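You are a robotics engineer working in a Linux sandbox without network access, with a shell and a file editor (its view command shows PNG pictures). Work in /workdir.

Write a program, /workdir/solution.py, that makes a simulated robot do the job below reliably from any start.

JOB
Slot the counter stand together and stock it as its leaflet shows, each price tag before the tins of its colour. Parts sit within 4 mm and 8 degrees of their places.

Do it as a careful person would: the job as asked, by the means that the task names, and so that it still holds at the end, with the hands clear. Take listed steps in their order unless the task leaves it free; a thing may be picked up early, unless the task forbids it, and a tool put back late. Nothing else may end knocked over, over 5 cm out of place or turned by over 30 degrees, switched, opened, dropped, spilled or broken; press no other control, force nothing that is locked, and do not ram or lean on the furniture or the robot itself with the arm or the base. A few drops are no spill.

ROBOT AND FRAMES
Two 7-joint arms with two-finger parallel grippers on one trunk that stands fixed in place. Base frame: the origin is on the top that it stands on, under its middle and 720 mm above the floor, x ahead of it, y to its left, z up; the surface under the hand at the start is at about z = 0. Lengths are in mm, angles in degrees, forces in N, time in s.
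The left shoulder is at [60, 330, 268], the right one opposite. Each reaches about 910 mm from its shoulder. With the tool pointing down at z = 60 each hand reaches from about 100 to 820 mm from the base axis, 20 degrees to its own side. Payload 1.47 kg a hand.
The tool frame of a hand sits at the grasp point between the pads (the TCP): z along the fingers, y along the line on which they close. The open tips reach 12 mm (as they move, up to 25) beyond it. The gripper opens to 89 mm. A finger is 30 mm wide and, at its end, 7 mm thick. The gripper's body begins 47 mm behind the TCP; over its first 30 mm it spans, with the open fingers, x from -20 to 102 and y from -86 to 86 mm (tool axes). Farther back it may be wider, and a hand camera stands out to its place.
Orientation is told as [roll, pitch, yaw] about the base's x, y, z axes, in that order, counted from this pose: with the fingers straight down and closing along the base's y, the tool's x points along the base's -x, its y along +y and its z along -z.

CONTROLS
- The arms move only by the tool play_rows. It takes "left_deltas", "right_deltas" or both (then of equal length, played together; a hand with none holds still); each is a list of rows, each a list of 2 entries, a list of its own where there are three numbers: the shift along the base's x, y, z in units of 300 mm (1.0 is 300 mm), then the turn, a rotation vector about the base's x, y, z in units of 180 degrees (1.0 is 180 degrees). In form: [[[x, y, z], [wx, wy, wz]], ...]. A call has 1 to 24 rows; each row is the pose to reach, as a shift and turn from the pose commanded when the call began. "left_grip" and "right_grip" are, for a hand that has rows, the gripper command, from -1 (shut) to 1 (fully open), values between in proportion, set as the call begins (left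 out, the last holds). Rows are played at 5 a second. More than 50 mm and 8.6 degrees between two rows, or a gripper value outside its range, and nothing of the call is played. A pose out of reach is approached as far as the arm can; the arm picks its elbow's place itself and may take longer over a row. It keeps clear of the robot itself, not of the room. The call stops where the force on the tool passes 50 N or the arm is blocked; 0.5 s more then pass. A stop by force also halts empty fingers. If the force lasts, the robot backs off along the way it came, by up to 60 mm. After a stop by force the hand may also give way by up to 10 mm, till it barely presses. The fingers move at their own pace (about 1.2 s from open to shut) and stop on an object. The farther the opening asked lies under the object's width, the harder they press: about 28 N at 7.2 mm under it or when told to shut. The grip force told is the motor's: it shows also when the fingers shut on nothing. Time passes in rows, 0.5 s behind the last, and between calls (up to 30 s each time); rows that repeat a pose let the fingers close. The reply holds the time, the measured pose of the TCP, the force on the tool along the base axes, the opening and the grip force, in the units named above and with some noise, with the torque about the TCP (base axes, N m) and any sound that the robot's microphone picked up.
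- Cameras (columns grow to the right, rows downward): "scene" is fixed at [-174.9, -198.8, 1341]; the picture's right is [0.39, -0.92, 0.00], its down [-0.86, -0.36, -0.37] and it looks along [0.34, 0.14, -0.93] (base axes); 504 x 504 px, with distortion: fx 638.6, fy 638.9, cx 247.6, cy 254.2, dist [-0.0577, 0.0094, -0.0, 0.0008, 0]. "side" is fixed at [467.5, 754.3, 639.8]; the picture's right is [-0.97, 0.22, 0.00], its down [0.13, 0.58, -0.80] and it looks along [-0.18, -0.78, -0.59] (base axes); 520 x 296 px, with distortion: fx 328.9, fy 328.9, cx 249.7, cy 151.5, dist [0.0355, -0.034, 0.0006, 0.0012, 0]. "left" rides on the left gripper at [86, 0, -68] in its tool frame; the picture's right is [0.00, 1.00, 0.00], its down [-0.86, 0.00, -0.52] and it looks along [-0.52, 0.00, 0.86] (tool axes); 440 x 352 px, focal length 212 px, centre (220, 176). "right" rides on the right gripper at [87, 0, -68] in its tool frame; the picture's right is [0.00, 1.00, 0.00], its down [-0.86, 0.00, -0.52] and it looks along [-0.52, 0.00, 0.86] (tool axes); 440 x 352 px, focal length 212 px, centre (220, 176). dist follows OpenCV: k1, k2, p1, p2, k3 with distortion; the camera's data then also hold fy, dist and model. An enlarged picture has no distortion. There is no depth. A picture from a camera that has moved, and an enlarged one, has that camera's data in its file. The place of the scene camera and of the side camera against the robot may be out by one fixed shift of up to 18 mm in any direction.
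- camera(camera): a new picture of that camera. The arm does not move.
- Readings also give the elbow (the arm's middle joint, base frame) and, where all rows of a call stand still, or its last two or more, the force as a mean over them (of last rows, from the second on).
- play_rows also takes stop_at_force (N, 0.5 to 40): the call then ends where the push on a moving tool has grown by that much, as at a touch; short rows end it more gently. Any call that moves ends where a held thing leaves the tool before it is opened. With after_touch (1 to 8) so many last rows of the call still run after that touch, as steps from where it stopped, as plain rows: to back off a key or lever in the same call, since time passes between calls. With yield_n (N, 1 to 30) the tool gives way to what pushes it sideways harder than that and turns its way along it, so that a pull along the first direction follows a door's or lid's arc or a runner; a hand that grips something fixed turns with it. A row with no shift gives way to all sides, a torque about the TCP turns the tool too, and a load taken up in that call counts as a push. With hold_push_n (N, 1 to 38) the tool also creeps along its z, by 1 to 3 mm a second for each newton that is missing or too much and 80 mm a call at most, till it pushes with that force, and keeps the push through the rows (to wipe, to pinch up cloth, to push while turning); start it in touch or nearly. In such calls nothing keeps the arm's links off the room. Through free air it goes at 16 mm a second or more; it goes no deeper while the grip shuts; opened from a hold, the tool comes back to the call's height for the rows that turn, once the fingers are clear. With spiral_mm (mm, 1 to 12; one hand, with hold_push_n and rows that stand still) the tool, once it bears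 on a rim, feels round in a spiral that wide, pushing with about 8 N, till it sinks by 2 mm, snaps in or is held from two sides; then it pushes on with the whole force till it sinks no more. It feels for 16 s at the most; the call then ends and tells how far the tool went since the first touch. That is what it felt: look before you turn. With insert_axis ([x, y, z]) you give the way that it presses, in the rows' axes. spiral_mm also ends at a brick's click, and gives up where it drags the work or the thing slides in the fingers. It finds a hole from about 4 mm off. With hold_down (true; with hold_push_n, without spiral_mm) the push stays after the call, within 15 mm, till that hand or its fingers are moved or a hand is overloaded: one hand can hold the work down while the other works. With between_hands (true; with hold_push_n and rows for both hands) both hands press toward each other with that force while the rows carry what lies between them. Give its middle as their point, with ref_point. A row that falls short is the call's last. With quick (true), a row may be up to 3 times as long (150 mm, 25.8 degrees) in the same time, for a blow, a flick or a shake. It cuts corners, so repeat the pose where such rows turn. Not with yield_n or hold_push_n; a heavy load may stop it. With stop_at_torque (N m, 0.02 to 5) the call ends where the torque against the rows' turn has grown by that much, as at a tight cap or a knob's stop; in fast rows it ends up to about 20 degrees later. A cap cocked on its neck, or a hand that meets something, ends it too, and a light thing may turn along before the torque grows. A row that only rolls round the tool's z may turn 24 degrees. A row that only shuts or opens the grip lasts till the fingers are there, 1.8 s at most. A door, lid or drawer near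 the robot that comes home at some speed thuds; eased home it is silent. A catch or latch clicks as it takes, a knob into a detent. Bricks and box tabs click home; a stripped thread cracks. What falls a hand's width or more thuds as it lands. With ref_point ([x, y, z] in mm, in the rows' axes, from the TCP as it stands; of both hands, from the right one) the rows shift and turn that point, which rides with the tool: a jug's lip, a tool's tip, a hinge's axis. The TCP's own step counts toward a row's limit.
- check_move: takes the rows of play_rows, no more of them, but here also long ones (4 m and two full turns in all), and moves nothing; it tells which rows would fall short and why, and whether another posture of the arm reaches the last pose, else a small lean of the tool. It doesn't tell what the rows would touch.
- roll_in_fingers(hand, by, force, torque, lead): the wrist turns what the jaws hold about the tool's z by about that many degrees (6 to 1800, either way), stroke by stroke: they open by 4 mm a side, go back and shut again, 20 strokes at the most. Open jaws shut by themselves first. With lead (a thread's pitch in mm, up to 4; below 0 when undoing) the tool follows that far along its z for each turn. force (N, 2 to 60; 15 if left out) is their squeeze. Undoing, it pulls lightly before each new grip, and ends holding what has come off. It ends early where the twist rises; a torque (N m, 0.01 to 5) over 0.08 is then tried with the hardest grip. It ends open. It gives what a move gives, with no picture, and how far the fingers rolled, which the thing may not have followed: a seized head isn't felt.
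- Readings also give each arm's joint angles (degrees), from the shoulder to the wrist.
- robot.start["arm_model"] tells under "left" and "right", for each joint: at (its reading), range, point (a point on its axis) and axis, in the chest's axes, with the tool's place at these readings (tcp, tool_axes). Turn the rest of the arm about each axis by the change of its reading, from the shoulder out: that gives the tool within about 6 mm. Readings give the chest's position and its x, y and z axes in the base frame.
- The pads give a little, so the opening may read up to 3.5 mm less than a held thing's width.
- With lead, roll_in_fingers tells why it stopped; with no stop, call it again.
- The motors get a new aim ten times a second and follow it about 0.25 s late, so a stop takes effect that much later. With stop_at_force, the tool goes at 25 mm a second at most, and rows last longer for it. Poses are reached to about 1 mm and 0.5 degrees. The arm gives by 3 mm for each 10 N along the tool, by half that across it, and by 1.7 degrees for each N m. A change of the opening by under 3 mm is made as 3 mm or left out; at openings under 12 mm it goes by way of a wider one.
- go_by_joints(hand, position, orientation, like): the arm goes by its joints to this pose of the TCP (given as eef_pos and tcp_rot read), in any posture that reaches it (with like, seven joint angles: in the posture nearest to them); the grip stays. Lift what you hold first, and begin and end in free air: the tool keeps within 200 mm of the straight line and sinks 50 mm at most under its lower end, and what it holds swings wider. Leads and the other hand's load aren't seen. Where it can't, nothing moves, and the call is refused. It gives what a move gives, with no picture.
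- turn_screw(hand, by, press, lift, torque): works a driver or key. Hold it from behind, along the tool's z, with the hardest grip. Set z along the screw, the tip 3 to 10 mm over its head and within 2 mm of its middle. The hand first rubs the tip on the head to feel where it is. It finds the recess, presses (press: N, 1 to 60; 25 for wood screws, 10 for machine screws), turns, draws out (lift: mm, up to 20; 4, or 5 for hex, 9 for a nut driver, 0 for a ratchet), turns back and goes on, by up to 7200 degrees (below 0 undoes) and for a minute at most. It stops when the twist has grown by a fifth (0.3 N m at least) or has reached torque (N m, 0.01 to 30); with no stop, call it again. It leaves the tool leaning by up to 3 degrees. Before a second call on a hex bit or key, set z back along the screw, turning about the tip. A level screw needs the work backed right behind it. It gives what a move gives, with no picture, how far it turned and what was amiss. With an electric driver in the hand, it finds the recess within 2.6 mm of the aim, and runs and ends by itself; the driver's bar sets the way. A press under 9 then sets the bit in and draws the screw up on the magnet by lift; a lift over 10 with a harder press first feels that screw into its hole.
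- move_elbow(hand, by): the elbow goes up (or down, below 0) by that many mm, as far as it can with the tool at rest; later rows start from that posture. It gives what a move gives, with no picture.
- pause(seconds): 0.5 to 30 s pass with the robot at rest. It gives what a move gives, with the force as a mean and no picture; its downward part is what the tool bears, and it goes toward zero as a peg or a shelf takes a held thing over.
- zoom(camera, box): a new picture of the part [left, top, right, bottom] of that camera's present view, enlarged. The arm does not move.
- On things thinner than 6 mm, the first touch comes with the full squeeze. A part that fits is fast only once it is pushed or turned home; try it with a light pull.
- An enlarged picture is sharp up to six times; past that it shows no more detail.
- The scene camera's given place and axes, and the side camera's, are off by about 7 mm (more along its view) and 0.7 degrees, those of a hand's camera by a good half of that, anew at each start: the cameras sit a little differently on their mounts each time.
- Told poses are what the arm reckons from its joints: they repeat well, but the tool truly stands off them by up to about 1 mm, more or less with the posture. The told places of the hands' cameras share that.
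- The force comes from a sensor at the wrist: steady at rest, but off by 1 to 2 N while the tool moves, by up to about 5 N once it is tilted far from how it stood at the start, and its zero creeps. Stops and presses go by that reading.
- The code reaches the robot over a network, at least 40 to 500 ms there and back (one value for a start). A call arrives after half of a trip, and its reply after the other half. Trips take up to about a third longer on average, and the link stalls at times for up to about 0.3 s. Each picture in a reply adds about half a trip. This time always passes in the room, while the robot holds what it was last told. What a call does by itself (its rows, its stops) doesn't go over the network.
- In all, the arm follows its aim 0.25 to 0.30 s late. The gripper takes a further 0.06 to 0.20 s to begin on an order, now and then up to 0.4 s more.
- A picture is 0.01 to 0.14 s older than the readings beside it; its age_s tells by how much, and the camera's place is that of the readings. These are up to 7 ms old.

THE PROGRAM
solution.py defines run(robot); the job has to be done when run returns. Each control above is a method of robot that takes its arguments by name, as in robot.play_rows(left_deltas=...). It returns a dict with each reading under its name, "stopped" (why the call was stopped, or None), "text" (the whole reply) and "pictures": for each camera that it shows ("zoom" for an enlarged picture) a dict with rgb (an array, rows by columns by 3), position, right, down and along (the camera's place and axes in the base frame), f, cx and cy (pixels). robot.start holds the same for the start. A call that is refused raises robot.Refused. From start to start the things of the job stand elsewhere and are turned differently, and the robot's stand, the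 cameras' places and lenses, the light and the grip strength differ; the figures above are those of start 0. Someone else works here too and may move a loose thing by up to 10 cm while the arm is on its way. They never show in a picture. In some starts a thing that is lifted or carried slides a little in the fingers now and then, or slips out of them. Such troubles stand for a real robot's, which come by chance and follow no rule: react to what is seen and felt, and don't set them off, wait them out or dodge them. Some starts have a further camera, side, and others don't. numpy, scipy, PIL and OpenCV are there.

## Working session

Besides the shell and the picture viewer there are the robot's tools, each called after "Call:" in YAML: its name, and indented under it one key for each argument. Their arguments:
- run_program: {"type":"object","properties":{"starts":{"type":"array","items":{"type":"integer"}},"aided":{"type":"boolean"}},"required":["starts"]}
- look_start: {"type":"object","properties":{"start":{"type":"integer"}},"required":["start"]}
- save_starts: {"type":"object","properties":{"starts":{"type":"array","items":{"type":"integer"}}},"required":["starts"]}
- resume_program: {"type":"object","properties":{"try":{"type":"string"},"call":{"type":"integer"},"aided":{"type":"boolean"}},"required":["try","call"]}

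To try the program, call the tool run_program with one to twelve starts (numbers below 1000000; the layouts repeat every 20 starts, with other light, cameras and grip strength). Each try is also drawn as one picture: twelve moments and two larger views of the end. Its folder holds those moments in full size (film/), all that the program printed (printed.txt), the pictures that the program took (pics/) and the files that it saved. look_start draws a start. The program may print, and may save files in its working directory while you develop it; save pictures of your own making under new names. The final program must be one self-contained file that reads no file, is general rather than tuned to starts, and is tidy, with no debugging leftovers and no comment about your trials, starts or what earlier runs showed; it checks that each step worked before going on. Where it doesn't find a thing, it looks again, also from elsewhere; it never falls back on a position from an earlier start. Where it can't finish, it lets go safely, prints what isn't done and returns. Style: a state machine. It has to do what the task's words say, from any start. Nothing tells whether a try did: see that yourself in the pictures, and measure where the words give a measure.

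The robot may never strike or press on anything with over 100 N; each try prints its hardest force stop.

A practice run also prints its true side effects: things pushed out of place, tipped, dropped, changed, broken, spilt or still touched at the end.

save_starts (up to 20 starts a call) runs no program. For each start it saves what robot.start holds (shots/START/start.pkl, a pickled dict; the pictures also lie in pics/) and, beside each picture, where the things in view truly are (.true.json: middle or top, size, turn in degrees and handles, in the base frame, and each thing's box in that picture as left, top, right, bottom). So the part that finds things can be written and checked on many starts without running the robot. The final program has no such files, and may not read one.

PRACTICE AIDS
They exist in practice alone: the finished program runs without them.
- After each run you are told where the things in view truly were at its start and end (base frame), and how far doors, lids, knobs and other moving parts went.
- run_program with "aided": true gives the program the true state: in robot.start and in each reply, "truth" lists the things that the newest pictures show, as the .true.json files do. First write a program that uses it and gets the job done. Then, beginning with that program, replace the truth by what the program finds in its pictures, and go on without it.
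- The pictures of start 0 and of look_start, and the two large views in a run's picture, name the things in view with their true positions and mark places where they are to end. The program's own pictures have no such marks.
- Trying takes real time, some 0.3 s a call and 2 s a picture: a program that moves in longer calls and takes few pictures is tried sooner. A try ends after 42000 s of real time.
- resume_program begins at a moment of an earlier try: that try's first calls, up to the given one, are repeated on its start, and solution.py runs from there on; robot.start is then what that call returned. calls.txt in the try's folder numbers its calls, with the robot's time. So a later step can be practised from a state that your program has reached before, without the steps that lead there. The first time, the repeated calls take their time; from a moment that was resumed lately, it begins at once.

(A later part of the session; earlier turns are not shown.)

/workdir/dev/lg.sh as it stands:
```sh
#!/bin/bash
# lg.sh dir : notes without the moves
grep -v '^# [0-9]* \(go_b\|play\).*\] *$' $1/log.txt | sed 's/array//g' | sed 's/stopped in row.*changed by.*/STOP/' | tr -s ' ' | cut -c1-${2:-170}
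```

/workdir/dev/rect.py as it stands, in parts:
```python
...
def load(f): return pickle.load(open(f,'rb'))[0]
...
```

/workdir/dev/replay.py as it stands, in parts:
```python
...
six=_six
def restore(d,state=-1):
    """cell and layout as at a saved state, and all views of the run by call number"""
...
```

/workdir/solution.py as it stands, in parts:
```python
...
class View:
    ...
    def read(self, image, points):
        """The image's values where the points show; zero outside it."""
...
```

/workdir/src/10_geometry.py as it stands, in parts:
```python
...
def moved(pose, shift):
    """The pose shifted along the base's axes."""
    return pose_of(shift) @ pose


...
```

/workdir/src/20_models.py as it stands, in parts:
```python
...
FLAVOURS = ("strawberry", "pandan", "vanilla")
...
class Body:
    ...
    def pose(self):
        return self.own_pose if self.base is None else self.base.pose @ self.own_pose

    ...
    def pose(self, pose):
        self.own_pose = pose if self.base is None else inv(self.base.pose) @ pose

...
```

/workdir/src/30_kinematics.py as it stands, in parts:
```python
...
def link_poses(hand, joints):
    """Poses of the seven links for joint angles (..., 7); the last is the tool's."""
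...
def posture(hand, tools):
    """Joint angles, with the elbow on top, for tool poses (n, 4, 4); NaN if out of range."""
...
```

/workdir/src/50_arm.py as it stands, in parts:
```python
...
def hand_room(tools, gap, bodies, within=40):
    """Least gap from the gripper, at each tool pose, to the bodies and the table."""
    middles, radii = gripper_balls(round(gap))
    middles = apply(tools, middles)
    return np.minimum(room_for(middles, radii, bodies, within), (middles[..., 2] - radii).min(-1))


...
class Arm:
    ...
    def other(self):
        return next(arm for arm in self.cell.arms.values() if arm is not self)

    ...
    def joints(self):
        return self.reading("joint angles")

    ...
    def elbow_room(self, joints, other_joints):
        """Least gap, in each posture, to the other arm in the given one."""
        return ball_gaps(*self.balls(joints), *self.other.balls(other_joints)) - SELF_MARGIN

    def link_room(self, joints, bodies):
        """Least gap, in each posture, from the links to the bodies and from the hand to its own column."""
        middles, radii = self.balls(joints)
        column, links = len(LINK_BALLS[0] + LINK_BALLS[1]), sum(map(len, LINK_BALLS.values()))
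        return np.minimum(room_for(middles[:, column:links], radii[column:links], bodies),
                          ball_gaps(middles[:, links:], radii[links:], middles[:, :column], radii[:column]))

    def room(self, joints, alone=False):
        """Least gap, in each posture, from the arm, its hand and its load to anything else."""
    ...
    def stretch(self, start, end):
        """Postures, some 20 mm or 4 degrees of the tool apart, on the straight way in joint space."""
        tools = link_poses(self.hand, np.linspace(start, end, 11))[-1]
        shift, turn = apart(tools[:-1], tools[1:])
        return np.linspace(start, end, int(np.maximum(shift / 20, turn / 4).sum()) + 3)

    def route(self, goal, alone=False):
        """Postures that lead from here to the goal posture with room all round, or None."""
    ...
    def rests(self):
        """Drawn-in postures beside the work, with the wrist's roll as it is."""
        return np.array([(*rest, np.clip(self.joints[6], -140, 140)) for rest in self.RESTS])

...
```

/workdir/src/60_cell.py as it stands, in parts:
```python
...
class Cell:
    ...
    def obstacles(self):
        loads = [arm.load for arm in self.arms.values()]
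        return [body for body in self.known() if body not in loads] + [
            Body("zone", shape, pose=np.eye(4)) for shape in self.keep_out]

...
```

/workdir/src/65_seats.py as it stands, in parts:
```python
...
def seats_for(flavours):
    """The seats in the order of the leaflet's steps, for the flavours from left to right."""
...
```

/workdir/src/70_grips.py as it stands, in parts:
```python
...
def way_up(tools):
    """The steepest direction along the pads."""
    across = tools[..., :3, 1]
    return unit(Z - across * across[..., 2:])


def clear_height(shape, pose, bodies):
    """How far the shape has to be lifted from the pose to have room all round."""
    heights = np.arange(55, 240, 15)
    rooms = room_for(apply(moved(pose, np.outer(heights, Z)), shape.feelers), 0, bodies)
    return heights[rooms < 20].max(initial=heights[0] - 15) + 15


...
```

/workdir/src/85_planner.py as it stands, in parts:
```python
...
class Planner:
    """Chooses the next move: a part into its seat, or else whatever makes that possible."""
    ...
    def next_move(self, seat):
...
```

```bash
cd /workdir && dev/lg.sh runs/012_start0 150 | grep -v '^search' | head -190
```

```text
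== 0 draw_in t 0.00 
== 1 calibrate t 5.20 
# 13 go_b l t 21.90 [292.2 -64.9 247.7] [-16.8 -9.8 118.2] F [-0.1 -0.3 0.3] gap 88.90 [ 62 6 5 107 -16 80 9] OFF 5 
== 2 chart t 69.70 
plan view ['strawberry', 'pandan', 'vanilla'] 0.93 [520. 122. 0. 0. 0. -90.]
plan view ['strawberry', 'pandan', 'vanilla'] 0.77 [517. 122. 0. 0. 0. -90.]
 read_leaflet leaflet 0.64 [-1.2 2.2 0. 0. 0. -0.5] [ 87 84 295]
 find_boards board rack 0.61 [ 2.8 -1.5 0. 0. 0. 0. ] [73 84 88]
 confirm strawberry tin 0.58 [ 0. -1.3 2.3 -0.4 -0.2 0. ] [ 74 79 544]
 confirm pandan tin 0.59 [ 0.3 -1.1 2.9 -0.2 -0.1 0. ] [ 78 84 460]
 confirm vanilla tin 0.68 [ 0.2 -0.7 2.3 -0. -0.1 -0. ] [ 90 81 550]
 confirm strawberry tin 0.62 [-0.4 -1.6 3.3 -0.1 -0.1 0. ] [ 82 82 610]
 confirm pandan tin 0.62 [-0.9 -1.5 2.2 -0. -0. -0. ] [ 71 82 322]
 confirm vanilla tin 0.55 [-0. -1. 2. 0. 0. -0.] [ 82 69 522]
== 3 choose t 139.30 
MOVE side board left cost 32 [317.8 287. 64.3 0. -0.2 -89.3] -> side board grip [-11. 0. 27.1 0. 0. 180. ]
== 4 reach t 139.30 side board
 confirm side board 0.64 [ 1. -0.2 -0.1 0.3 -0.2 -0.1] [98 79 38]
== 5 grasp t 173.00 side board
== 6 carry t 181.40 side board
== 7 aim t 186.60 side board
 follow_foot stand foot 0.57 [-0.6 -0.1 0.3 0. 0. 0.1] [78 92 44]
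 gauge side board 0.65 [-0.3 -0.2 -1.1 0.1 0.1 -0.5] [85 91 68]
hold err [-0.2 -0.3 -1.1 0.1 0.1 -0.5]
== 8 lower t 196.20 side board
# 116 play l t 202.50 [302.4 103.8 101.8] [ 0. 0.1 -177.4] F [ 0.2 0.2 -2.6] gap 4.90 [ 41 -14 3 155 1 39 45] STOP
!! SETBACK the side board did not go home
== 9 recover t 202.50 side board
== 10 carry t 204.50 side board
== 11 aim t 205.40 side board
 follow_foot stand foot 0.56 [-0.1 0.2 -0.1 0. 0. -0. ] [75 92 45]
 gauge side board 0.66 [-0.1 0.1 -0.4 0.1 0.2 0. ] [87 93 67]
hold err [-0. -0.3 -1.1 0.1 0.2 -0.4]
== 12 lower t 208.50 side board
# 127 play l t 217.00 [302.4 103.6 95.8] [ 0.1 0.2 -177.5] F [-1.1 0. -0.1] gap 4.90 [ 40 -13 4 156 1 38 45] STOP
depth 0.99
== 13 release t 217.80 side board
== 14 check t 220.60 side board
 gauge side board 0.66 [-0.1 -0. 0.1 -0.1 -0. -0.2] [88 90 88]
sits side board True [ 0.4 -0.5 1. -0.3 -0.2 -0.2]
== 15 choose t 223.80 
MOVE header board left cost 100 [405.5 287.5 84. -0.1 0.1 -89.4] -> [404.3 393.9 84. -0.1 0.1 -89.4] grip [ 0. 0. 64.6 0. 0. 180. ]
== 16 reach t 223.80 header board
 confirm header board 0.48 [ 0.5 0.9 0.1 0.7 -0.1 0. ] [98 49 25]
== 17 grasp t 231.30 header board
== 18 slide t 236.60 header board
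== 19 lower t 243.20 header board
# 142 play l t 244.70 [404.1 394. 149.7] [-1. 0. 90.5] F [-0.4 -0.1 0.3] gap 4.90 [ 2 -18 -12 149 -5 48 -96] STOP
depth 1.20
== 20 release t 246.30 header board
== 21 check t 249.10 header board
 confirm header board 0.43 [-0.3 1.4 1. -0.1 -0.3 -0.2] [93 49 39]
== 22 choose t 251.00 
MOVE side board left cost 67 [361.7 287.4 64.2 0.1 0. -89.2] -> side board grip [71. 0. 44.1 0. 0. 0. ]
== 23 reach t 251.00 side board
 confirm side board 0.64 [ 0.2 1.9 -0.5 -0. 0. -0.3] [99 78 30]
== 24 grasp t 258.10 side board
== 25 carry t 266.60 side board
# 163 go_b l t 280.20 [ 392. -103.2 179.8] [0.1 0.3 2.2] F [-0.3 0. -0.4] gap 4.90 [ 48 17 5 103 -2 60 -124] OFF 5 
== 26 aim t 280.20 side board
 follow_foot stand foot 0.54 [-0.7 1.2 -0.4 0. 0. -0.2] [75 89 40]
 gauge side board 0.69 [-0. 1. -1.2 0.5 0.3 -0.2] [81 92 82]
hold err [-0.1 1. -0.8 0.6 0.2 -0.2]
== 27 lower t 287.00 side board
# 173 play l t 294.10 [ 392.2 -102.6 111.7] [-0.7 -0.1 2.2] F [0.5 0.7 1. ] gap 4.90 [ 50 22 3 109 -1 49 -125] STOP
depth -0.27
== 28 release t 294.90 side board
== 29 check t 298.30 side board
 gauge side board 0.69 [ 0.1 -0.1 -0.1 -0.1 0. -0.2] [91 90 81]
sits side board True [-0.2 0.4 0.4 -0.1 0.1 -0. ]
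== 30 choose t 301.80 
MOVE header board left cost 32 [406.7 394.3 86.2 0.8 -0.3 -89.7] -> header board grip [ 0. 0. 64.6 0. 0. 180. ]
== 31 reach t 301.80 header board
# 180 go_b l t 304.60 [479.9 168.3 217.2] [-0.5 -0.4 46. ] F [-0.2 0.1 0.2] gap 12.90 [ 30 -4 -9 123 -1 60 -112] OFF 11 
 confirm header board 0.43 [ 0.6 0.3 -0.2 0.1 -0.3 -0.3] [100 34 25]
== 32 grasp t 307.00 header board
== 33 carry t 316.10 header board
== 34 aim t 321.60 header board
 follow_foot stand foot 0.55 [ 0.3 0.1 -0.1 0. 0. 0.1] [76 90 40]
 gauge header board 0.59 [-0.9 0.9 -0.8 0.6 1.1 -0.6] [89 83 68]
hold err [-0.9 0.9 -0.8 0.6 1.1 -0.6]
== 35 lower t 328.20 header board
# 202 play l t 341.00 [383.5 3. 202.3] [ 0.6 1. 92.5] F [ 0.2 -1.2 1.3] gap 4.90 [ 42 0 3 122 1 58 -43] STOP
depth 1.53
== 36 release t 341.80 header board
== 37 check t 344.80 header board
 gauge header board 0.56 [-0. 0.1 0.5 0.3 0.2 0.2] [95 78 77]
sits header board True [0.2 0.9 1.9 0.2 0.7 0.1]
== 38 choose t 348.00 
MOVE middle board right cost 36 [273.1 286.7 31.1 -2. 0. -89.4] -> middle board grip [ 0. 0. 25.6 0. 0. 0. ]
== 39 reach t 348.00 middle board
# 213 go_b l t 358.70 [-104.3 564.2 577.3] [ 0.1 -0.1 -98.4] F [-0.9 0.4 -0.1] gap 12.90 [-120 -15 -4 70 -1 125 -42] OFF 5 
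# 216 go_b r t 364.60 [331.3 79.3 332. ] [ -0.7 -0.9 -146.9] F [0. 0.1 0.3] gap 13.30 [50 3 6 96 1 81 23] OFF 5 
 confirm middle board 0.62 [-0.8 2.1 0.3 0.7 0. -0.6] [97 81 40]
== 40 grasp t 367.10 middle board
== 41 carry t 375.90 middle board
== 42 aim t 380.00 middle board
 follow_foot stand foot 0.53 [ 1.2 -0.3 -0.6 0. 0. 0.1] [74 91 33]
 gauge middle board 0.64 [ 2.7 0.8 -2.3 0.1 0.6 -0.2] [95 79 73]
hold err [ 2.8 0.8 -2.4 0.2 0.5 -0.2]
== 43 lower t 394.70 middle board
# 241 play r t 403.00 [316.4 1.6 118.3] [ -0.1 -0.4 -87.9] F [ 0.9 0.1 -1.3] gap 5.20 [ 52 0 0 136 0 44 -40] STOP
!! SETBACK the middle board did not go home
== 44 recover t 403.00 middle board
== 45 carry t 405.80 middle board
== 46 aim t 407.00 middle board
 follow_foot stand foot 0.54 [-0.2 0.1 -0.1 0. 0. 0.1] [74 91 33]
 gauge middle board 0.60 [-1.1 0.3 -1.1 0.1 -0.3 0.1] [95 76 71]
hold err [ 1.4 1. -3.5 0.3 0.1 -0.2]
== 47 lower t 408.70 middle board
# 253 play r t 422.00 [315.8 -0.2 99.4] [ -0.2 -0.3 -87.7] F [ 1.1 -2.8 2.9] gap 4.90 [ 51 2 2 138 0 40 -40] STOP
depth 1.51
== 48 release t 422.80 middle board
== 49 check t 426.10 middle board
 gauge middle board 0.68 [-0.7 -0.2 0.1 -0.2 -0.1 -0.1] [ 98 83 104]
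sits middle board True [-0.3 -0.5 2.1 0.1 -0.4 -0.3]
== 50 choose t 431.20 
MOVE front board right cost 49 [230. 286.2 27.9 -0.7 0.1 -89.4] -> front board grip [ 2.5 -0. 24.4 0. -10. 180. ]
== 51 reach t 431.20 front board
 confirm front board 0.56 [ 2.9 0.6 -0.6 0.7 0.2 -0.7] [97 73 38]
== 52 grasp t 442.60 front board
!! SETBACK the fingers missed the front board
== 53 recover t 447.90 front board
== 54 choose t 448.90 
MOVE front board right cost 53 [225.6 289.5 27.5 -1.1 -0.1 -89.9] -> front board grip [ 2.5 0. 24.4 0. 10. 0. ]
== 55 reach t 468.20 front board
# 289 go_b l t 482.40 [-104.3 565.6 577.5] [0. 0. 2.8] F [ 0.1 -0.1 0.2] gap 12.90 [-120 -15 -3 70 -1 125 59] OFF 4 
# 292 go_b r t 487.50 [309.5 88.8 311.1] [ -3.8 3.2 -142.9] F [-0.2 1. 0. ] gap 12.20 [ 53 -2 5 107 3 71 20] OFF 5 
 confirm front board 0.59 [ 1.9 5.4 0.6 1. 0.4 -0.1] [96 78 40]
== 56 grasp t 489.10 front board
# 296 play r t 493.50 [231.5 285.2 53. ] [ 0. 10.3 -90.2] F [-0.1 0.3 0.9] gap 12.20 [ 75 38 -1 96 6 36 -20] STOP
!! SETBACK the right hand met something
== 57 recover t 493.50 front board
== 58 choose t 496.60 
MOVE front board right cost 47 [231. 287.6 28. -0.1 0.3 -90. ] -> front board grip [ 2.5 0. 24.4 0. 10. 0. ]
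== 59 reach t 496.60 front board
 confirm front board 0.57 [ 0.2 -0. -0.1 -0.4 -0.1 -0. ] [97 74 44]
== 60 grasp t 498.80 front board
== 61 carry t 507.10 front board
== 62 aim t 510.80 front board
 follow_foot stand foot 0.53 [-0.4 -0.1 -0.5 0. 0. -0.1] [77 85 27]
 gauge front board 0.49 [ 2.2 1. -4. 0.1 0. 0.2] [95 55 79]
hold err [ 2.2 0.9 -4.6 0. 0.1 0.1]
== 63 lower t 521.20 front board
# 321 play r t 529.40 [250.2 -4.9 88.6] [ -0.2 10.2 -87.8] F [ 1.3 1. -1.8] gap 4.90 [ 58 -8 0 154 14 26 -46] STOP
!! SETBACK the front board did not go home
== 64 recover t 529.40 front board
== 65 carry t 531.20 front board
== 66 aim t 532.10 front board
 follow_foot stand foot 0.54 [ 0.1 -0. -0.6 0. 0. -0.2] [78 86 27]
 gauge front board 0.48 [ 0. 0.3 1.4 -0. -0.2 0.1] [95 53 79]
hold err [ 2.3 1.2 -4. 0.1 0. 0.3]
== 67 lower t 534.20 front board
# 333 play r t 546.60 [250.4 -4.5 72.9] [ -0.5 10.1 -88.1] F [0.8 0.7 0.1] gap 4.90 [ 58 -4 1 154 16 23 -47] STOP
depth -1.83
== 68 release t 547.40 front board
== 69 check t 550.20 front board
 gauge front board 0.61 [-0.7 -0.8 2.2 0. -0.2 -0.3] [ 97 67 114]
sits front board True [-0.8 -1. 1.1 0.3 -0.3 -0.3]
== 70 choose t 559.20 
 study_tag strawberry tag 0.74 [ -0.1 -2.6 -1.3 -11.3 4. -0.5] [92 93 97]
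 study_tag strawberry tag 0.61 [ 0.7 2.7 2. -11.1 4.7 -1.2] [ 56 94 167]
 confirm strawberry tag 0.75 [-0.1 -0. -0. -0.1 -0.1 -0. ] [91 93 97]
MOVE strawberry tag right cost 63 [ 216.1 -347.5 24.5 -0.3 4.3 89.1] -> strawberry tag grip [-18.4 0. 20.6 0. -40. 0. ]
== 71 reach t 573.90 strawberry tag
 confirm strawberry tag 0.62 [ 2.5 0.9 -0. 1.2 -0.7 0.2] [84 80 51]
== 72 grasp t 580.20 strawberry tag
== 73 carry t 588.50 strawberry tag
== 74 aim t 602.00 strawberry tag
 follow_foot stand foot 0.42 [ 1.9 0. -0.5 0. 0. -0.1] [73 67 19]
!! SETBACK the stand is not where it was
== 75 recover t 602.00 strawberry tag
== 76 carry t 602.00 strawberry tag
== 77 aim t 604.50 strawberry tag
 follow_foot stand foot 0.41 [ 1.6 0.2 -0.2 0. 0. -0. ] [73 68 19]
!! SETBACK the stand is not where it was
== 78 recover t 604.50 strawberry tag
== 79 carry t 604.50 strawberry tag
== 80 aim t 606.80 strawberry tag
 follow_foot stand foot 0.41 [ 1.6 0.1 -0.1 0. 0. -0.1] [72 70 19]
!! SETBACK the stand is not where it was
== 81 recover t 606.80 strawberry tag
== 82 carry t 606.80 strawberry tag
== 83 aim t 609.20 strawberry tag
 follow_foot stand foot 0.39 [ 1.7 0.1 -0.3 0. 0. -0.1] [71 64 19]
!! SETBACK the stand is not where it was
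== 84 recover t 609.20 strawberry tag
== 85 carry t 609.20 strawberry tag
== 86 aim t 611.50 strawberry tag
 follow_foot stand foot 0.41 [ 0.2 0.1 -0.1 0. 0. -0.1] [61 71 19]
```

View /workdir/runs/012_start0/film.png

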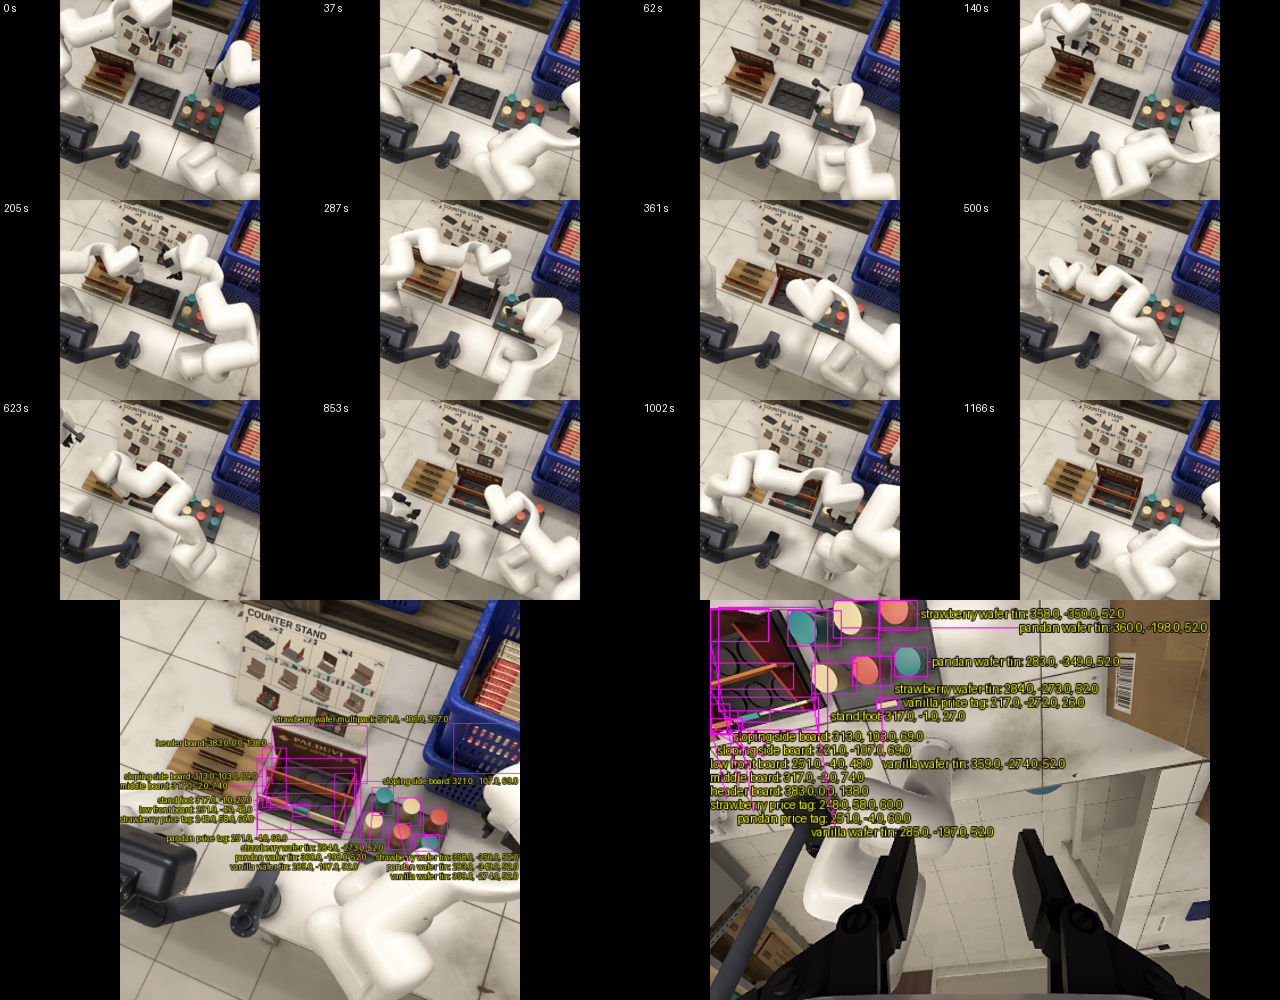

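```bash
cd /workdir && dev/lg.sh runs/012_start0 150 | grep -v '^search stand\|follow_foot\|stand is not\|recover\|== .* carry\|== .* aim' | tail -n +150 | head -90; grep '^search' runs/012_start0/log.txt | head -40 | tr -s ' ' | cut -c1-140
```

```text
 study_tag strawberry tag 0.61 [ 0.7 2.7 2. -11.1 4.7 -1.2] [ 56 94 167]
 confirm strawberry tag 0.75 [-0.1 -0. -0. -0.1 -0.1 -0. ] [91 93 97]
MOVE strawberry tag right cost 63 [ 216.1 -347.5 24.5 -0.3 4.3 89.1] -> strawberry tag grip [-18.4 0. 20.6 0. -40. 0. ]
== 71 reach t 573.90 strawberry tag
 confirm strawberry tag 0.62 [ 2.5 0.9 -0. 1.2 -0.7 0.2] [84 80 51]
== 72 grasp t 580.20 strawberry tag
# 413 go_b l t 659.80 [ 37.6 158.1 424.4] [-10.5 -26.1 -10. ] F [-0.1 -0.4 -0.3] gap 12.90 [138 -57 2 130 -28 113 -63] OFF 4 
 gauge strawberry tag 0.66 [-3.4 0.7 -0.3 0. -2.6 0.3] [96 79 55]
hold err [-3.9 0.7 -0.1 0. -2.9 0.1]
== 138 lower t 660.80 strawberry tag
# 420 play r t 667.40 [248.7 70.9 94.5] [ -1.5 -36.8 -87.3] F [-0.9 0.8 -1.1] gap 9.40 [ 69 32 3 96 -13 87 -16] STOP
!! SETBACK the strawberry tag did not go home
 gauge strawberry tag 0.57 [-0.9 0.3 1.9 -0.1 1.1 0.2] [87 70 52]
hold err [-5.3 1. 2.2 -0.1 -2.2 0.4]
== 142 lower t 671.90 strawberry tag
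# 431 play r t 681.50 [248.6 71.8 79.8] [ -1. -37.2 -88. ] F [-0.5 0. 1.6] gap 9.40 [ 68 34 4 96 -13 86 -15] STOP
depth -0.23
== 143 release t 682.30 strawberry tag
== 144 check t 685.30 strawberry tag
 gauge strawberry tag 0.75 [ 1.1 -0.1 -1.7 1.3 -0.6 -0.5] [96 97 60]
sits strawberry tag True [-0. 0. -0. 1.1 -0.1 -0.6]
== 145 choose t 689.20 
# 438 go_b r t 693.40 [289.5 -30.4 314.2] [ 10.5 -15.9 -136.3] F [-0.3 0.1 -0.2] gap 16.10 [ 60 -5 -3 106 -7 96 12] OFF 5 
 study_tag pandan tag 0.72 [ 0.2 -2.2 0.3 -9.6 -1.9 -1.3] [ 93 89 108]
 study_tag pandan tag 0.61 [ 1.2 2.6 1.5 -9.3 2.7 1.3] [ 57 91 164]
 confirm pandan tag 0.74 [-0.1 -0.1 -0.1 -0.2 0. -0. ] [ 91 91 109]
MOVE pandan tag right cost 70 [ 218.1 -195.6 25.2 -0.3 -0.8 89.2] -> pandan tag grip [ 14.6 -0. 21.4 0. -30. 180. ]
== 146 reach t 701.80 pandan tag
 confirm pandan tag 0.68 [-1.2 -0.3 -0.8 -0.1 -0.3 -0.4] [98 88 48]
== 147 grasp t 704.80 pandan tag
 gauge pandan tag 0.58 [-0. -0.5 -0.8 -0.2 -0.1 -0.1] [90 58 63]
hold err [-0.1 -0.5 -1. -0.1 -0.2 -0.2]
== 150 lower t 718.00 pandan tag
# 462 play r t 726.00 [251.2 11.2 96.1] [ -0.8 -30.1 -87.6] F [-0.6 0.9 -0.7] gap 10.10 [ 65 17 2 117 -13 74 -18] STOP
!! SETBACK the pandan tag did not go home
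 gauge pandan tag 0.57 [ 0. -0. 0.3 0.1 0. -0. ] [92 61 63]
hold err [-0. -0.6 -0.8 -0. 0.2 -0.1]
== 154 lower t 730.40 pandan tag
# 470 play r t 738.10 [250.3 11.2 80.5] [ -0.5 -29.5 -87.7] F [-0.5 0. 1.2] gap 9.40 [ 64 18 3 119 -13 71 -17] STOP
depth -0.37
== 155 release t 738.90 pandan tag
== 156 check t 741.70 pandan tag
 gauge pandan tag 0.75 [-0.3 -0.4 0.4 -1. 0.4 0.2] [96 99 54]
sits pandan tag True [ -0.7 0. 0.2 -0.5 0.3 180. ]
== 157 choose t 741.70 
 study_tag vanilla tag 0.58 [-8.7 -4. 12.6 -8.2 0.2 -2.2] [72 78 90]
 study_tag vanilla tag 0.49 [-7.6 5.1 -4.5 -9.5 -2.4 2.8] [ 58 72 103]
 confirm vanilla tag 0.56 [-0.1 0.1 0.1 0. -0. 0.1] [74 74 96]
MOVE vanilla tag right cost 54 [ 217.1 -265.5 19.4 -1.1 10.6 88.5] -> [ 235. -495. 13.5 0. 0. 88.5] grip [ 0. 5.7 25.1 0. 15. -90. ]
== 158 reach t 755.60 vanilla tag
 confirm vanilla tag 0.62 [-8.1 -1.7 -1.6 2. -1. -4.4] [78 92 32]
== 159 choose t 765.20 
 study_tag vanilla tag 0.62 [ 1.1 1.7 5.8 -0.9 -2.6 4.6] [ 87 71 106]
 study_tag vanilla tag 0.53 [ 1.4 -1.8 -6.5 -0.8 -3.6 -4.4] [ 56 73 153]
 confirm vanilla tag 0.64 [-0. 0. -0.1 -0.1 -0.1 -0.1] [ 89 72 106]
MOVE vanilla tag left cost 56 [ 217.2 -271.5 24.4 -0.1 5.8 88.7] -> [130. -90. 13.5 0. 0. 88.7] grip [-0. -4. 16.1 0. 0. 90. ]
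== 160 reach t 780.60 vanilla tag
!! SETBACK the left arm has no free way
== 162 choose t 788.10 
 study_tag vanilla tag 0.73 [-0.6 -0.1 0.8 -0. -5.3 0.2] [96 85 93]
 study_tag vanilla tag 0.56 [-1.8 0.1 1.1 -0. -1.1 -0.2] [ 54 87 158]
 confirm vanilla tag 0.73 [ 0.1 0. -0. 0.1 -0.1 -0.1] [96 85 94]
MOVE vanilla tag left cost 66 [ 217.2 -271.9 24.9 -0.1 -0.1 88.9] -> [130. -90. 13.5 0. 0. 88.9] grip [ 0. 4.8 24.9 0. -7.5 90. ]
== 163 reach t 798.60 vanilla tag
!! SETBACK the left arm has no free way
== 165 choose t 804.90 
 study_tag vanilla tag 0.72 [ 0.1 0.3 -0.1 0.1 0.1 0.1] [96 87 95]
 study_tag vanilla tag 0.56 [-0.7 -0.4 1.3 0.4 0.5 -0.1] [ 54 88 162]
 confirm vanilla tag 0.72 [ 0. 0. 0. -0. 0. -0.1] [96 87 96]
MOVE vanilla tag left cost 66 [ 216.9 -271.7 24.6 0.1 0.1 88.8] -> [130. -90. 13.5 0. 0. 88.8] grip [ 0. 4.8 24.9 0. -7.5 90. ]
== 166 reach t 815.40 vanilla tag
!! SETBACK the left arm has no free way
== 168 choose t 821.60 
 study_tag vanilla tag 0.71 [-0.3 0. 0.5 0. -0.1 0.2] [97 85 95]
 study_tag vanilla tag 0.57 [ 0.1 0. 0.1 -0. -0.5 -0. ] [ 53 89 162]
 confirm vanilla tag 0.72 [ 0.1 -0. 0. -0. 0. -0.1] [98 87 96]
MOVE vanilla tag left cost 66 [ 216.9 -271.9 24.8 0.1 0. 88.8] -> [130. -90. 13.5 0. 0. 88.8] grip [ 0. 4.8 24.9 0. -7.5 90. ]
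== 169 reach t 831.70 vanilla tag
!! SETBACK the left arm has no free way
== 171 choose t 838.50 
 study_tag vanilla tag 0.68 [ 0. -0. 0.1 -0.2 -0. 0.5] [96 81 94]
 study_tag vanilla tag 0.58 [-1. -0. 1.3 0.3 0.3 0.1] [ 56 88 167]
 confirm vanilla tag 0.73 [ 0.1 -0. 0.1 -0.1 -0.1 -0. ] [96 86 95]
MOVE vanilla tag left cost 66 [ 216.9 -271.7 24.6 0.1 -0.1 88.9] -> [130. -90. 13.5 0. 0. 88.9] grip [ 0. 4.8 24.9 0. -7.5 90. ]
== 172 reach t 848.40 vanilla tag
!! SETBACK the left arm has no free way
== 174 choose t 854.70 
 study_tag vanilla tag 0.63 [ 0.1 -0. 0.4 -0.4 -0.1 0.8] [96 79 95]
 study_tag vanilla tag 0.56 [ 0.4 0. -0.2 0.1 -0. -0. ] [ 53 90 162]
 confirm vanilla tag 0.72 [-0. -0. -0. -0.1 -0. -0. ] [97 88 95]
search stand foot 4 merit 0.66 [321.2 31.5 0. 0. 0. -87.4] [ 81.5 99.2 123.5] cpu 4.09
search stand foot 1 merit 0.57 [313.2 7.7 -3.2 -0.3 0.3 -88. ] [84.6 94.1 64.2] cpu 1.89
search stand foot 1 merit 0.58 [323.8 5.8 -7.8 0.4 -0.3 -88.1] [83.9 97.9 67.7] cpu 2.15
search stand foot 1 merit 0.56 [312.6 -10.9 -4.9 0. -0.5 -87.9] [81.3 97.3 62. ] cpu 1.80
search stand foot 1 merit 0.57 [318.4 -3.3 -1.8 -0.1 -0.1 -88. ] [81.7 96. 64.1] cpu 1.83
search stand foot 1 merit 0.57 [317.9 0.6 -1.8 -0.3 0.1 -88. ] [81.7 94.9 68. ] cpu 1.84
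search stand foot 1 merit 0.57 [317.6 -1.2 -1.7 -0.2 0.3 -88.1] [87.4 95.9 65.4] cpu 1.85
search stand foot 1 merit 0.58 [320.3 31.1 4.1 0.9 0.6 -87.4] [88.9 99.4 75.4] cpu 1.81
search board rack 10 merit 0.43 [319.1 287.7 0. 0. 0. -89.4] [ 69.8 56.1 285.2] cpu 6.16
search header board 8 merit 0.67 [405.5 287.5 84. -0.1 0.1 -89.4] [96.2 84.4 97.6] cpu 3.16
search side board 8 merit 0.64 [317.8 287. 64.3 0. -0.2 -89.3] [ 87.4 81.6 123.6] cpu 2.98
search side board 8 merit 0.62 [361.7 287.4 64.2 0.1 0. -89.2] [90. 79.6 75.3] cpu 2.34
search middle board 8 merit 0.68 [273.1 286.7 31.1 -2. 0. -89.4] [ 99. 79.6 103.8] cpu 3.18
search front board 8 merit 0.63 [230. 286.2 27.9 -0.7 0.1 -89.4] [93.9 79.4 93. ] cpu 2.58
search strawberry tin 10 merit 0.50 [ 284.2 -273.7 50.3 0.2 -0.5 -90. ] [ 73.9 62.8 567.7] cpu 3.52
search pandan tin 10 merit 0.64 [ 360.7 -198.1 49.5 0.3 0.2 -90. ] [ 82.6 88.4 785.4] cpu 3.80
search vanilla tin 10 merit 0.61 [ 285.1 -197.2 50.2 0.1 -0.3 -90. ] [ 89.4 80.3 716.7] cpu 3.77
search strawberry tin 10 merit 0.50 [ 358.4 -350.9 48.9 -0.2 -0.5 -90. ] [ 86.9 68.3 366.7] cpu 3.14
search pandan tin 10 merit 0.58 [ 283.6 -350. 49.3 0. -0.3 -90. ] [ 89.9 84. 226. ] cpu 3.16
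search vanilla tin 10 merit 0.53 [ 358.7 -274.6 49.7 -0.6 -0.7 -90. ] [ 84.5 72.6 478.1] cpu 3.62
search tray 12 merit 0.64 [ 292.2 -274.2 0. 0. 0. 89.2] [ 60.2 92.2 115.3] cpu 7.04
search strawberry tag 12 merit 0.56 [ 213.7 -347.3 26.4 11.1 0.1 88.9] [ 64.1 88.3 104.8] cpu 4.78
search pandan tag 12 merit 0.55 [ 215.8 -196. 25.4 9.5 1.4 90.7] [ 66. 85.8 182.5] cpu 6.16
search vanilla tag 12 merit 0.60 [ 211.5 -257.6 4.7 7.9 9.2 90.9] [73.7 78.8 70.4] cpu 5.86
search front board 8 merit 0.54 [225.6 289.5 27.5 -1.1 -0.1 -89.9] [ 72. 74. 108.7] cpu 4.42
search stand foot 1 merit 0.39 [316.9 -3.1 0. 0. 0. -88. ] [74.8 65.1 19.2] cpu 1.16
search stand foot 1 merit 0.40 [317. -3.1 0. 0. 0. -88. ] [74.9 68.1 19.3] cpu 0.97
search stand foot 1 merit 0.40 [317. -3.1 0. 0. 0. -88. ] [73.5 69.8 19.3] cpu 1.12
search stand foot 1 merit 0.38 [317. -3.1 0. 0. 0. -88. ] [72.2 64.1 19.3] cpu 0.97
search stand foot 1 merit 0.40 [316.8 1.4 0. 0. 0. -88. ] [54.1 70.7 18.6] cpu 1.00
search stand foot 1 merit 0.40 [317. -3.2 0. 0. 0. -88. ] [73.3 67.8 19.3] cpu 0.96
search stand foot 1 merit 0.41 [317. -3.1 0. 0. 0. -88. ] [71.8 69.7 19.2] cpu 0.99
search stand foot 1 merit 0.41 [317. -1.5 0. 0. 0. -88. ] [61.1 70.2 19.2] cpu 0.97
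search stand foot 1 merit 0.39 [316.9 -0.5 0. 0. 0. -88. ] [59.1 69.7 19.3] cpu 0.99
search stand foot 1 merit 0.40 [317. -3.1 0. 0. 0. -88. ] [74. 67.9 19.3] cpu 1.02
search stand foot 1 merit 0.39 [317. -3.1 0. 0. 0. -88. ] [75.1 66.8 19.2] cpu 0.97
search stand foot 1 merit 0.40 [317. -3.1 0. 0. 0. -88. ] [74.1 67.2 19.2] cpu 0.93
search stand foot 1 merit 0.41 [317. -3.1 0. 0. 0. -88. ] [73.8 67.9 19.3] cpu 0.94
search stand foot 1 merit 0.40 [317. -3.1 0. 0. 0. -88. ] [74.6 66.3 19.2] cpu 0.92
search stand foot 1 merit 0.41 [317. -3.1 0. 0. 0. -88. ] [74.4 66.7 19.2] cpu 0.97
```

```bash
cd /workdir && python3 - <<'E'
import json,glob
for f in sorted(glob.glob('shots/0/pics/*scene.true.json')):
    j=json.load(open(f)); j=j if isinstance(j,list) else j.get('things',j)
    for t in j: print({k:v for k,v in t.items() if k!='box'})
E
cat dev/t2.py; ls start0 start0/pics
```

```text
{'name': 'stand foot', 'centre': [317.0, -1.0, 27.0], 'size': [250.0, 176.0, 53.0], 'yaw': -88.0, 'tilt': 0, 'foot_top_z': [0.0, 53.0]}
{'name': 'sloping side board', 'centre': [318.0, 286.0, 65.0], 'size': [160.0, 5.0, 114.0], 'yaw': -89.0, 'tilt': 0, 'foot_top_z': [8.0, 122.0]}
{'name': 'sloping side board', 'centre': [362.0, 287.0, 65.0], 'size': [160.0, 5.0, 114.0], 'yaw': -89.0, 'tilt': 0, 'foot_top_z': [8.0, 122.0]}
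{'name': 'low front board', 'centre': [230.0, 285.0, 28.0], 'size': [250.0, 5.0, 40.0], 'yaw': -89.0, 'tilt': 0, 'foot_top_z': [8.0, 48.0]}
{'name': 'middle board', 'centre': [274.0, 286.0, 32.0], 'size': [250.0, 5.0, 47.0], 'yaw': -89.0, 'tilt': 0, 'foot_top_z': [8.0, 55.0]}
{'name': 'header board', 'centre': [406.0, 288.0, 86.0], 'size': [250.0, 5.0, 155.0], 'yaw': -89.0, 'tilt': 0, 'foot_top_z': [8.0, 163.0]}
{'name': 'strawberry price tag', 'centre': [216.0, -348.0, 26.0], 'size': [44.0, 10.0, 27.0], 'yaw': -91.0, 'tilt': 0, 'foot_top_z': [12.0, 39.0]}
{'name': 'strawberry wafer tin', 'centre': [284.0, -273.0, 52.0], 'size': [45.0, 45.0, 95.0], 'yaw': -91.0, 'tilt': 0, 'foot_top_z': [4.0, 99.0]}
{'name': 'strawberry wafer tin', 'centre': [358.0, -350.0, 52.0], 'size': [45.0, 45.0, 95.0], 'yaw': -91.0, 'tilt': 0, 'foot_top_z': [4.0, 99.0]}
{'name': 'pandan price tag', 'centre': [218.0, -196.0, 26.0], 'size': [44.0, 10.0, 27.0], 'yaw': -91.0, 'tilt': 0, 'foot_top_z': [12.0, 39.0]}
{'name': 'pandan wafer tin', 'centre': [283.0, -349.0, 52.0], 'size': [45.0, 45.0, 95.0], 'yaw': -91.0, 'tilt': 0, 'foot_top_z': [4.0, 99.0]}
{'name': 'pandan wafer tin', 'centre': [360.0, -198.0, 52.0], 'size': [45.0, 45.0, 95.0], 'yaw': -91.0, 'tilt': 0, 'foot_top_z': [4.0, 99.0]}
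{'name': 'vanilla price tag', 'centre': [217.0, -272.0, 26.0], 'size': [44.0, 10.0, 27.0], 'yaw': -91.0, 'tilt': 0, 'foot_top_z': [12.0, 39.0]}
{'name': 'vanilla wafer tin', 'centre': [285.0, -197.0, 52.0], 'size': [45.0, 45.0, 95.0], 'yaw': -91.0, 'tilt': 0, 'foot_top_z': [4.0, 99.0]}
{'name': 'vanilla wafer tin', 'centre': [359.0, -274.0, 52.0], 'size': [45.0, 45.0, 95.0], 'yaw': -91.0, 'tilt': 0, 'foot_top_z': [4.0, 99.0]}
{'name': 'strawberry wafer multipack', 'centre': [501.0, -406.0, 257.0], 'size': [187.0, 65.0, 88.0], 'yaw': 87.0, 'tilt': 0, 'foot_top_z': [213.0, 301.0]}
exec(open('/workdir/dev/lib.py').read())
def mk(q):
    blocks = [box((-q['px'], q['px']), (-q['py'], q['py']), (q['pz0'], q['pz1'])), box((-q['sx'], q['sx']), (q['sy0'], q['sy1']), (q['top'], q['sz']))]
    for x in (-q['gx'], q['gx']):
        for side in (-1, 1):
            blocks += [box((x + side * q['gi'], x + side * q['go']), (-q['gl'], q['gl']), (q['top'], q['gz'])),
                       box((x - q['ew'], x + q['ew']), (side * q['e0'], side * q['e1']), (q['top'], q['ez']))]
    lines = [line for block in blocks for line in block.lines()]
    rings = []
    for x in (-q['rx'], 0, q['rx']):
        for y, floor in ((-q['ry0'], q['top']), (q['ry1'], q['sz'])):
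            rings.append(Drum(q['ro'], floor, floor + q['rh'], x, y))
            lines += [circle(x, y, floor + q['rh'], q['ro']), circle(x, y, floor + q['rh'], q['ri']), circle(x, y, floor, q['ro'])]
    return Shape(blocks + rings, lines,3.97)
Q=dict(px=124.6,py=87.6,pz0=.4,pz1=9.6,sx=91,sy0=7,sy1=60,top=10,sz=45,gx=105,gi=4.9,go=6.9,gl=80.8,gz=24,ew=6.9,e0=82.8,e1=85.8,ez=24,rx=62,ry0=33,ry1=33,ro=26,ri=24,rh=8)
FIX={'gx','top'}
groups=[]
for k in 'ABCD':
    vs=[]; st=None
    for n in ('all','fl','fr','bl','br'):
        p,T=pickle.load(open(f'runs/003_start0/{k}_{n}.pkl','rb'))
        st=st or Station(Camera('x',p),told_pose(p)); vs.append(View(st,p))
    t=[t for t in pickle.load(open('runs/003_start0/A_all.pkl','rb'))[1] if t['name']=='stand foot'][0]
    foot=Body('foot',mk(Q),'grey',tpose(t,0)); climb(vs[:1],foot,[foot],np.array([6,6,4,.7,.7,1.5]),7)
    groups.append((vs[1:],foot)); print([round(float(v.pixel_size(foot.place)),2) for v in vs])
def refine(mk,Q,FIX,groups,rounds=5,reach=(1.5,1.2,1,.7,.7,.5)):
    names=[n for n in Q if n not in FIX]
    from scipy.spatial import cKDTree
    for it in range(rounds):
        S=mk(Q); D=[]
        for n in names:
            for e in (1e-3,-1e-3):
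                S2=mk({**Q,n:Q[n]+e})
                if len(S2.dots)==len(S.dots): D.append((S2.dots-S.dots)/e); break
        D=np.stack(D,1); tree=cKDTree(S.dots); H=np.eye(len(names))*3; g=np.zeros(len(names)); rs=[]
        for vs,b in groups:
            b.shape=S; oth=getattr(b,'others',[]); fit(vs,[b],[b]+oth,{b:10*ANY_WAY},(reach[it],)*2)
            A=[];r=[]
            for v in vs:
                d,pl,ok=v.match(b,[b]+oth,reach[it]); d,pl=d[ok],pl[ok]; N=pl@v.eye[:3,:3].T; P=apply(b.pose,d); m=((P-v.eye[:3,3])*N).sum(-1)
                w=1/(1+(m/(.6*reach[it]))**2)
                A.append(np.hstack([np.einsum('nkj,nj->nk',D[tree.query(d)[1]],N@b.pose[:3,:3]),leverage(b.pose,P,N)])*w[:,None]); r.append(m*w); rs.append(m)
            A=np.vstack(A); r=np.concatenate(r); B=A[:,-6:]; A=A[:,:-6]; A=A-B@np.linalg.lstsq(B,A,rcond=None)[0]
            H+=A.T@A; g-=A.T@r
        for n,d in zip(names,np.linalg.solve(H,g)): Q[n]=round(Q[n]+float(d),3)
        print(round(np.median(np.abs(np.concatenate(rs))),3),len(np.concatenate(rs)))
    print({k:round(v,1) for k,v in Q.items()})
if __name__=='__main__':
    refine(mk,Q,FIX,groups,6)
    for vs,b in groups: print(six(b.pose))
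    stack([overlay(groups[i][0][j],[groups[i][1]],[groups[i][1]],800,.55) for i,j in ((0,0),(1,1),(2,2),(3,3))],2,'my/m.png')
start0:
pics

start0/pics:
000_left.json
000_left.png
000_right.json
000_right.png
000_scene.json
000_scene.png
000_side.json
000_side.png
```

```bash
cd /workdir && grep -A8 '^== 163 ' runs/012_start0/log.txt | tr -s ' ' | cut -c1-170; cat > dev/d1.py <<'E'
exec(open('/workdir/dev/replay.py').read())
cell,lay,V=restore('runs/012_start0',163)
pl=Planner(cell,lay); seat=seats_for(FLAVOURS)[7]
m=pl.next_move(seat); print(m.arm.hand,m.cost,six(m.goal))
arm=m.arm; tool=m.part.pose@m.grip
h=clear_height(m.part.shape,m.part.pose,[b for b in cell.obstacles() if b is not m.part])
need=posture(arm.hand,moved(tool,np.outer((h,h/2,0),way_up(tool)))); print(h,need,arm.joints,arm.other.joints)
w=arm.route(need[0],alone=True); print(w)
ps=np.vstack([need,*map(arm.stretch,w[:-1],w[1:])])
for r in arm.other.rests(): print(r,arm.elbow_room(need,r),arm.elbow_room(ps,r).min())
E
python3 dev/d1.py
```

```text
== 163 reach t 798.60 vanilla tag
# 502 play l t 803.40 [ 37.8 157.9 374.3] [-10.4 -26. -9.9] F [-0.4 -0.2 -0.2] gap 50.00 [138 -62 1 140 -27 108 -61] 
!! SETBACK the left arm has no free way
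== 164 recover t 803.40 vanilla tag
# 503 play l t 804.90 [ 37.8 157.9 374.3] [-10.4 -26. -9.9] F [-0.3 -0.1 0.1] gap 56.00 [138 -62 1 140 -27 108 -61] 
== 165 choose t 804.90 
# 504 go_b r t 808.10 [ 203.1 -284.7 147.7] [ 13.8 -3.7 150.2] F [0. 0. 0.3] gap 50.00 [ 25 -56 0 170 -5 79 56] 
# 505 go_b r t 809.80 [ 224.3 -345.3 192.5] [ 5.2 -13.3 80.1] F [0.2 0. 0.5] gap 50.00 [-23 -62 1 166 12 84 74] 
# 507 go_b r t 813.80 [ 218.4 -277. 185.2] [ 8. -6.5 160.9] F [-0.1 -0.2 0. ] gap 50.00 [ 21 -56 0 164 -2 82 40] 
left 66.58025755406246 [130.   -90.    13.5    0.     0.    88.86]
55 [[73.47 38.09  0.   83.4   8.05 61.08 68.29]
 [73.54 40.2   0.   84.62  8.33 57.78 67.8 ]
 [73.61 42.6   0.   85.37  8.65 54.66 67.3 ]] [137.9 -61.7   1.4 140.1 -26.9 107.8 -60.8] [ 71.4 -48.7   2.2 174.  -20.4  73.1  36.9]
NoneTraceback (most recent call last):
  File "/workdir/dev/d1.py", line 9, in <module>
    ps=np.vstack([need,*map(arm.stretch,w[:-1],w[1:])])
                                        ~^^^^^
TypeError: 'NoneType' object is not subscriptable
```

```bash
cd /workdir && cat > dev/d1.py <<'E'
exec(open('/workdir/dev/replay.py').read())
cell,lay,V=restore('runs/012_start0',163)
arm=cell.arms['left']
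print(arm.room(arm.joints[None],True),arm.gap)
goal=np.array([73.47,38.09,0,83.4,8.05,61.08,68.29])
print(arm.room(goal[None],True))
for s in ([42,-38,0,120,0,98,-60],[42,-12,0,92,0,100,68],[73,-12,0,92,0,100,68]):
    print(arm.room(arm.stretch(arm.joints,np.array(s)),True).round())
    print(arm.room(arm.stretch(np.array(s),goal),True).round())
for b in cell.obstacles(): print(b.name,arm.link_room(goal[None],[b]),hand_room(link_poses('left',goal[None])[-1],arm.gap,[b]),b.place)
E
python3 dev/d1.py; grep -n 'SETBACK' runs/012_start0/log.txt | tail -3; tail -12 runs/012_start0/log.txt | tr -s ' ' | cut -c1-150
```

```text
[40.] 56.0
[38.58]
[40. 40. 40. 40. 40. 40. 40. 40. 40. 40. 40. 40. 37. 33. 29. 26. 25. 28. 35. 40. 40. 40. 40. 40. 40. 40.]
[40. 40. 40. 40. 40. 40. 40. 40. 40. 40. 40. 40. 40. 40. 40. 40. 40. 40. 40. 40. 38. 34. 33. 34. 38. 40. 40. 33. 27. 31. 39.]
[ 40.  40.  40.  40.  40.  40.  40.  40.  40.  40.  40.  40.  38.  29.  20.  12.   4.  -4.  -7.  -9. -11.  -1.   1.  -1.  -4.  -6.  -8. -10. -13. -15. -17. -19. -20.
 -22. -20. -15.  -8.   1.  10.  12.  15.  19.  24.  30.  37.  40.  40.  40.  40.  40.  40.  40.  40.  40.  40.  40.  40.]
[40. 40. 40. 40. 40. 40. 40. 40. 40. 40. 40. 40. 40. 40. 40. 40. 40. 40. 40. 35. 24. 19. 23. 32. 40. 28. 21. 28. 39.]
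[ 40.  40.  40.  40.  40.  40.  40.  40.  40.  40.  40.  40.  39.  28.  17.   7.  -2. -10. -19. -25. -26. -25. -23. -21. -13. -15.  -9. -13. -20. -26. -29. -29. -24.
 -17. -10. -34. -35. -37. -38. -39. -39. -33. -24. -15.  -5.  -3.   1.   6.  12.]
[12. 22. 32. 40. 40. 40. 40. 40. 40. 40. 40. 40. 40. 40. 40. 40. 40. 40. 40. 40. 40. 40. 40. 39.]
pole [40.] [40.] [0. 0. 0.]
stand foot [40.] [40.] [317.13  -2.05   0.88]
leaflet [40.] [40.] [519.24 123.17   0.  ]
board rack [40.] [40.] [317.58 284.89   0.  ]
tray [40.] [40.] [ 292.15 -274.2     0.  ]
crates [40.] [40.] [ 426. -243.    0.]
carton [40.] [40.] [ 426. -243.    0.]
header board [40.] [40.] [385.06  -0.13 137.74]
side board [40.] [40.] [314.39 102.24  69.17]
side board [40.] [40.] [ 321.17 -106.77   67.98]
middle board [40.] [40.] [317.22  -1.89  72.53]
front board [40.] [40.] [250.55  -3.71  47.98]
strawberry tin [40.] [38.58] [ 282.89 -273.69   52.5 ]
pandan tin [40.] [40.] [ 359.51 -198.39   52.39]
vanilla tin [40.] [40.] [ 284.37 -197.35   52.52]
strawberry tin [40.] [40.] [ 356.8  -350.47   52.22]
pandan tin [40.] [40.] [ 282.04 -349.11   51.52]
vanilla tin [40.] [40.] [ 357.77 -274.54   51.7 ]
strawberry tag [40.] [40.] [249.45  57.49  58.54]
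pandan tag [40.] [40.] [251.6   -3.83  58.58]
vanilla tag [40.] [40.] [ 217.21 -271.91   24.87]
zone [40.] [40.] [0. 0. 0.]
724:!! SETBACK the left arm has no free way
738:!! SETBACK the left arm has no free way
752:!! SETBACK the left arm has no free way
# 689 go_b l t 1149.90 [336.7 313.2 493.6] [ 0.2 0.1 -114.8] F [-0.4 -0.4 0.3] gap 50.00 [ 3 -29 0 99 0 110 68] 
# 690 go_b l t 1152.20 [350.4 69.5 454.6] [ 0. 0. -153.4] F [-0.4 -0.1 0.1] gap 50.00 [ 39 -12 2 92 0 100 68] 
# 691 go_b l t 1154.00 [ 211.7 -270.1 214.2] [ -0.1 -7.6 179. ] F [-0.9 -0.5 -0.4] gap 50.00 [72 33 1 74 7 76 71] 
# 692 go_b l t 1155.80 [ 211.6 -271.9 105.2] [ 0.1 -7.5 178.6] F [-0.3 -0.2 0.2] gap 50.00 [72 38 2 84 7 61 69] 
 confirm vanilla tag 0.00 [ 0. -0. 0. -0. 0. 0.] [0 0 0]
== 186 choose t 1155.80 
== 187 give_up t 1155.80 vanilla tag
# 694 go_b l t 1158.10 [ 211.3 -272.1 214.5] [ 0. -7.5 178.6] F [-0.2 -0.3 0. ] gap 50.00 [72 33 2 73 6 76 71] 
# 695 go_b l t 1160.50 [350.5 67.9 453.7] [ 0.2 -0.2 -153.5] F [-0.6 -0.6 0. ] gap 50.00 [ 41 -12 0 92 0 100 68] 
# 696 go_b l t 1162.10 [337. 312.5 493.1] [ 0.3 -0.1 -114.9] F [-0.7 0. 0.2] gap 50.00 [ 3 -29 0 99 0 110 68] 
# 697 go_b l t 1164.40 [193.8 423.9 503.2] [ -0.1 0. -76.3] F [-0.2 -0.3 0. ] gap 50.00 [-35 -45 0 105 0 120 69] 
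# 698 go_b r t 1166.00 [ 194. -423.9 503.6] [ 0. -0.1 168.9] F [-0.1 -0.7 0.5] gap 50.00 [-35 -45 0 105 0 120 -24] 
```

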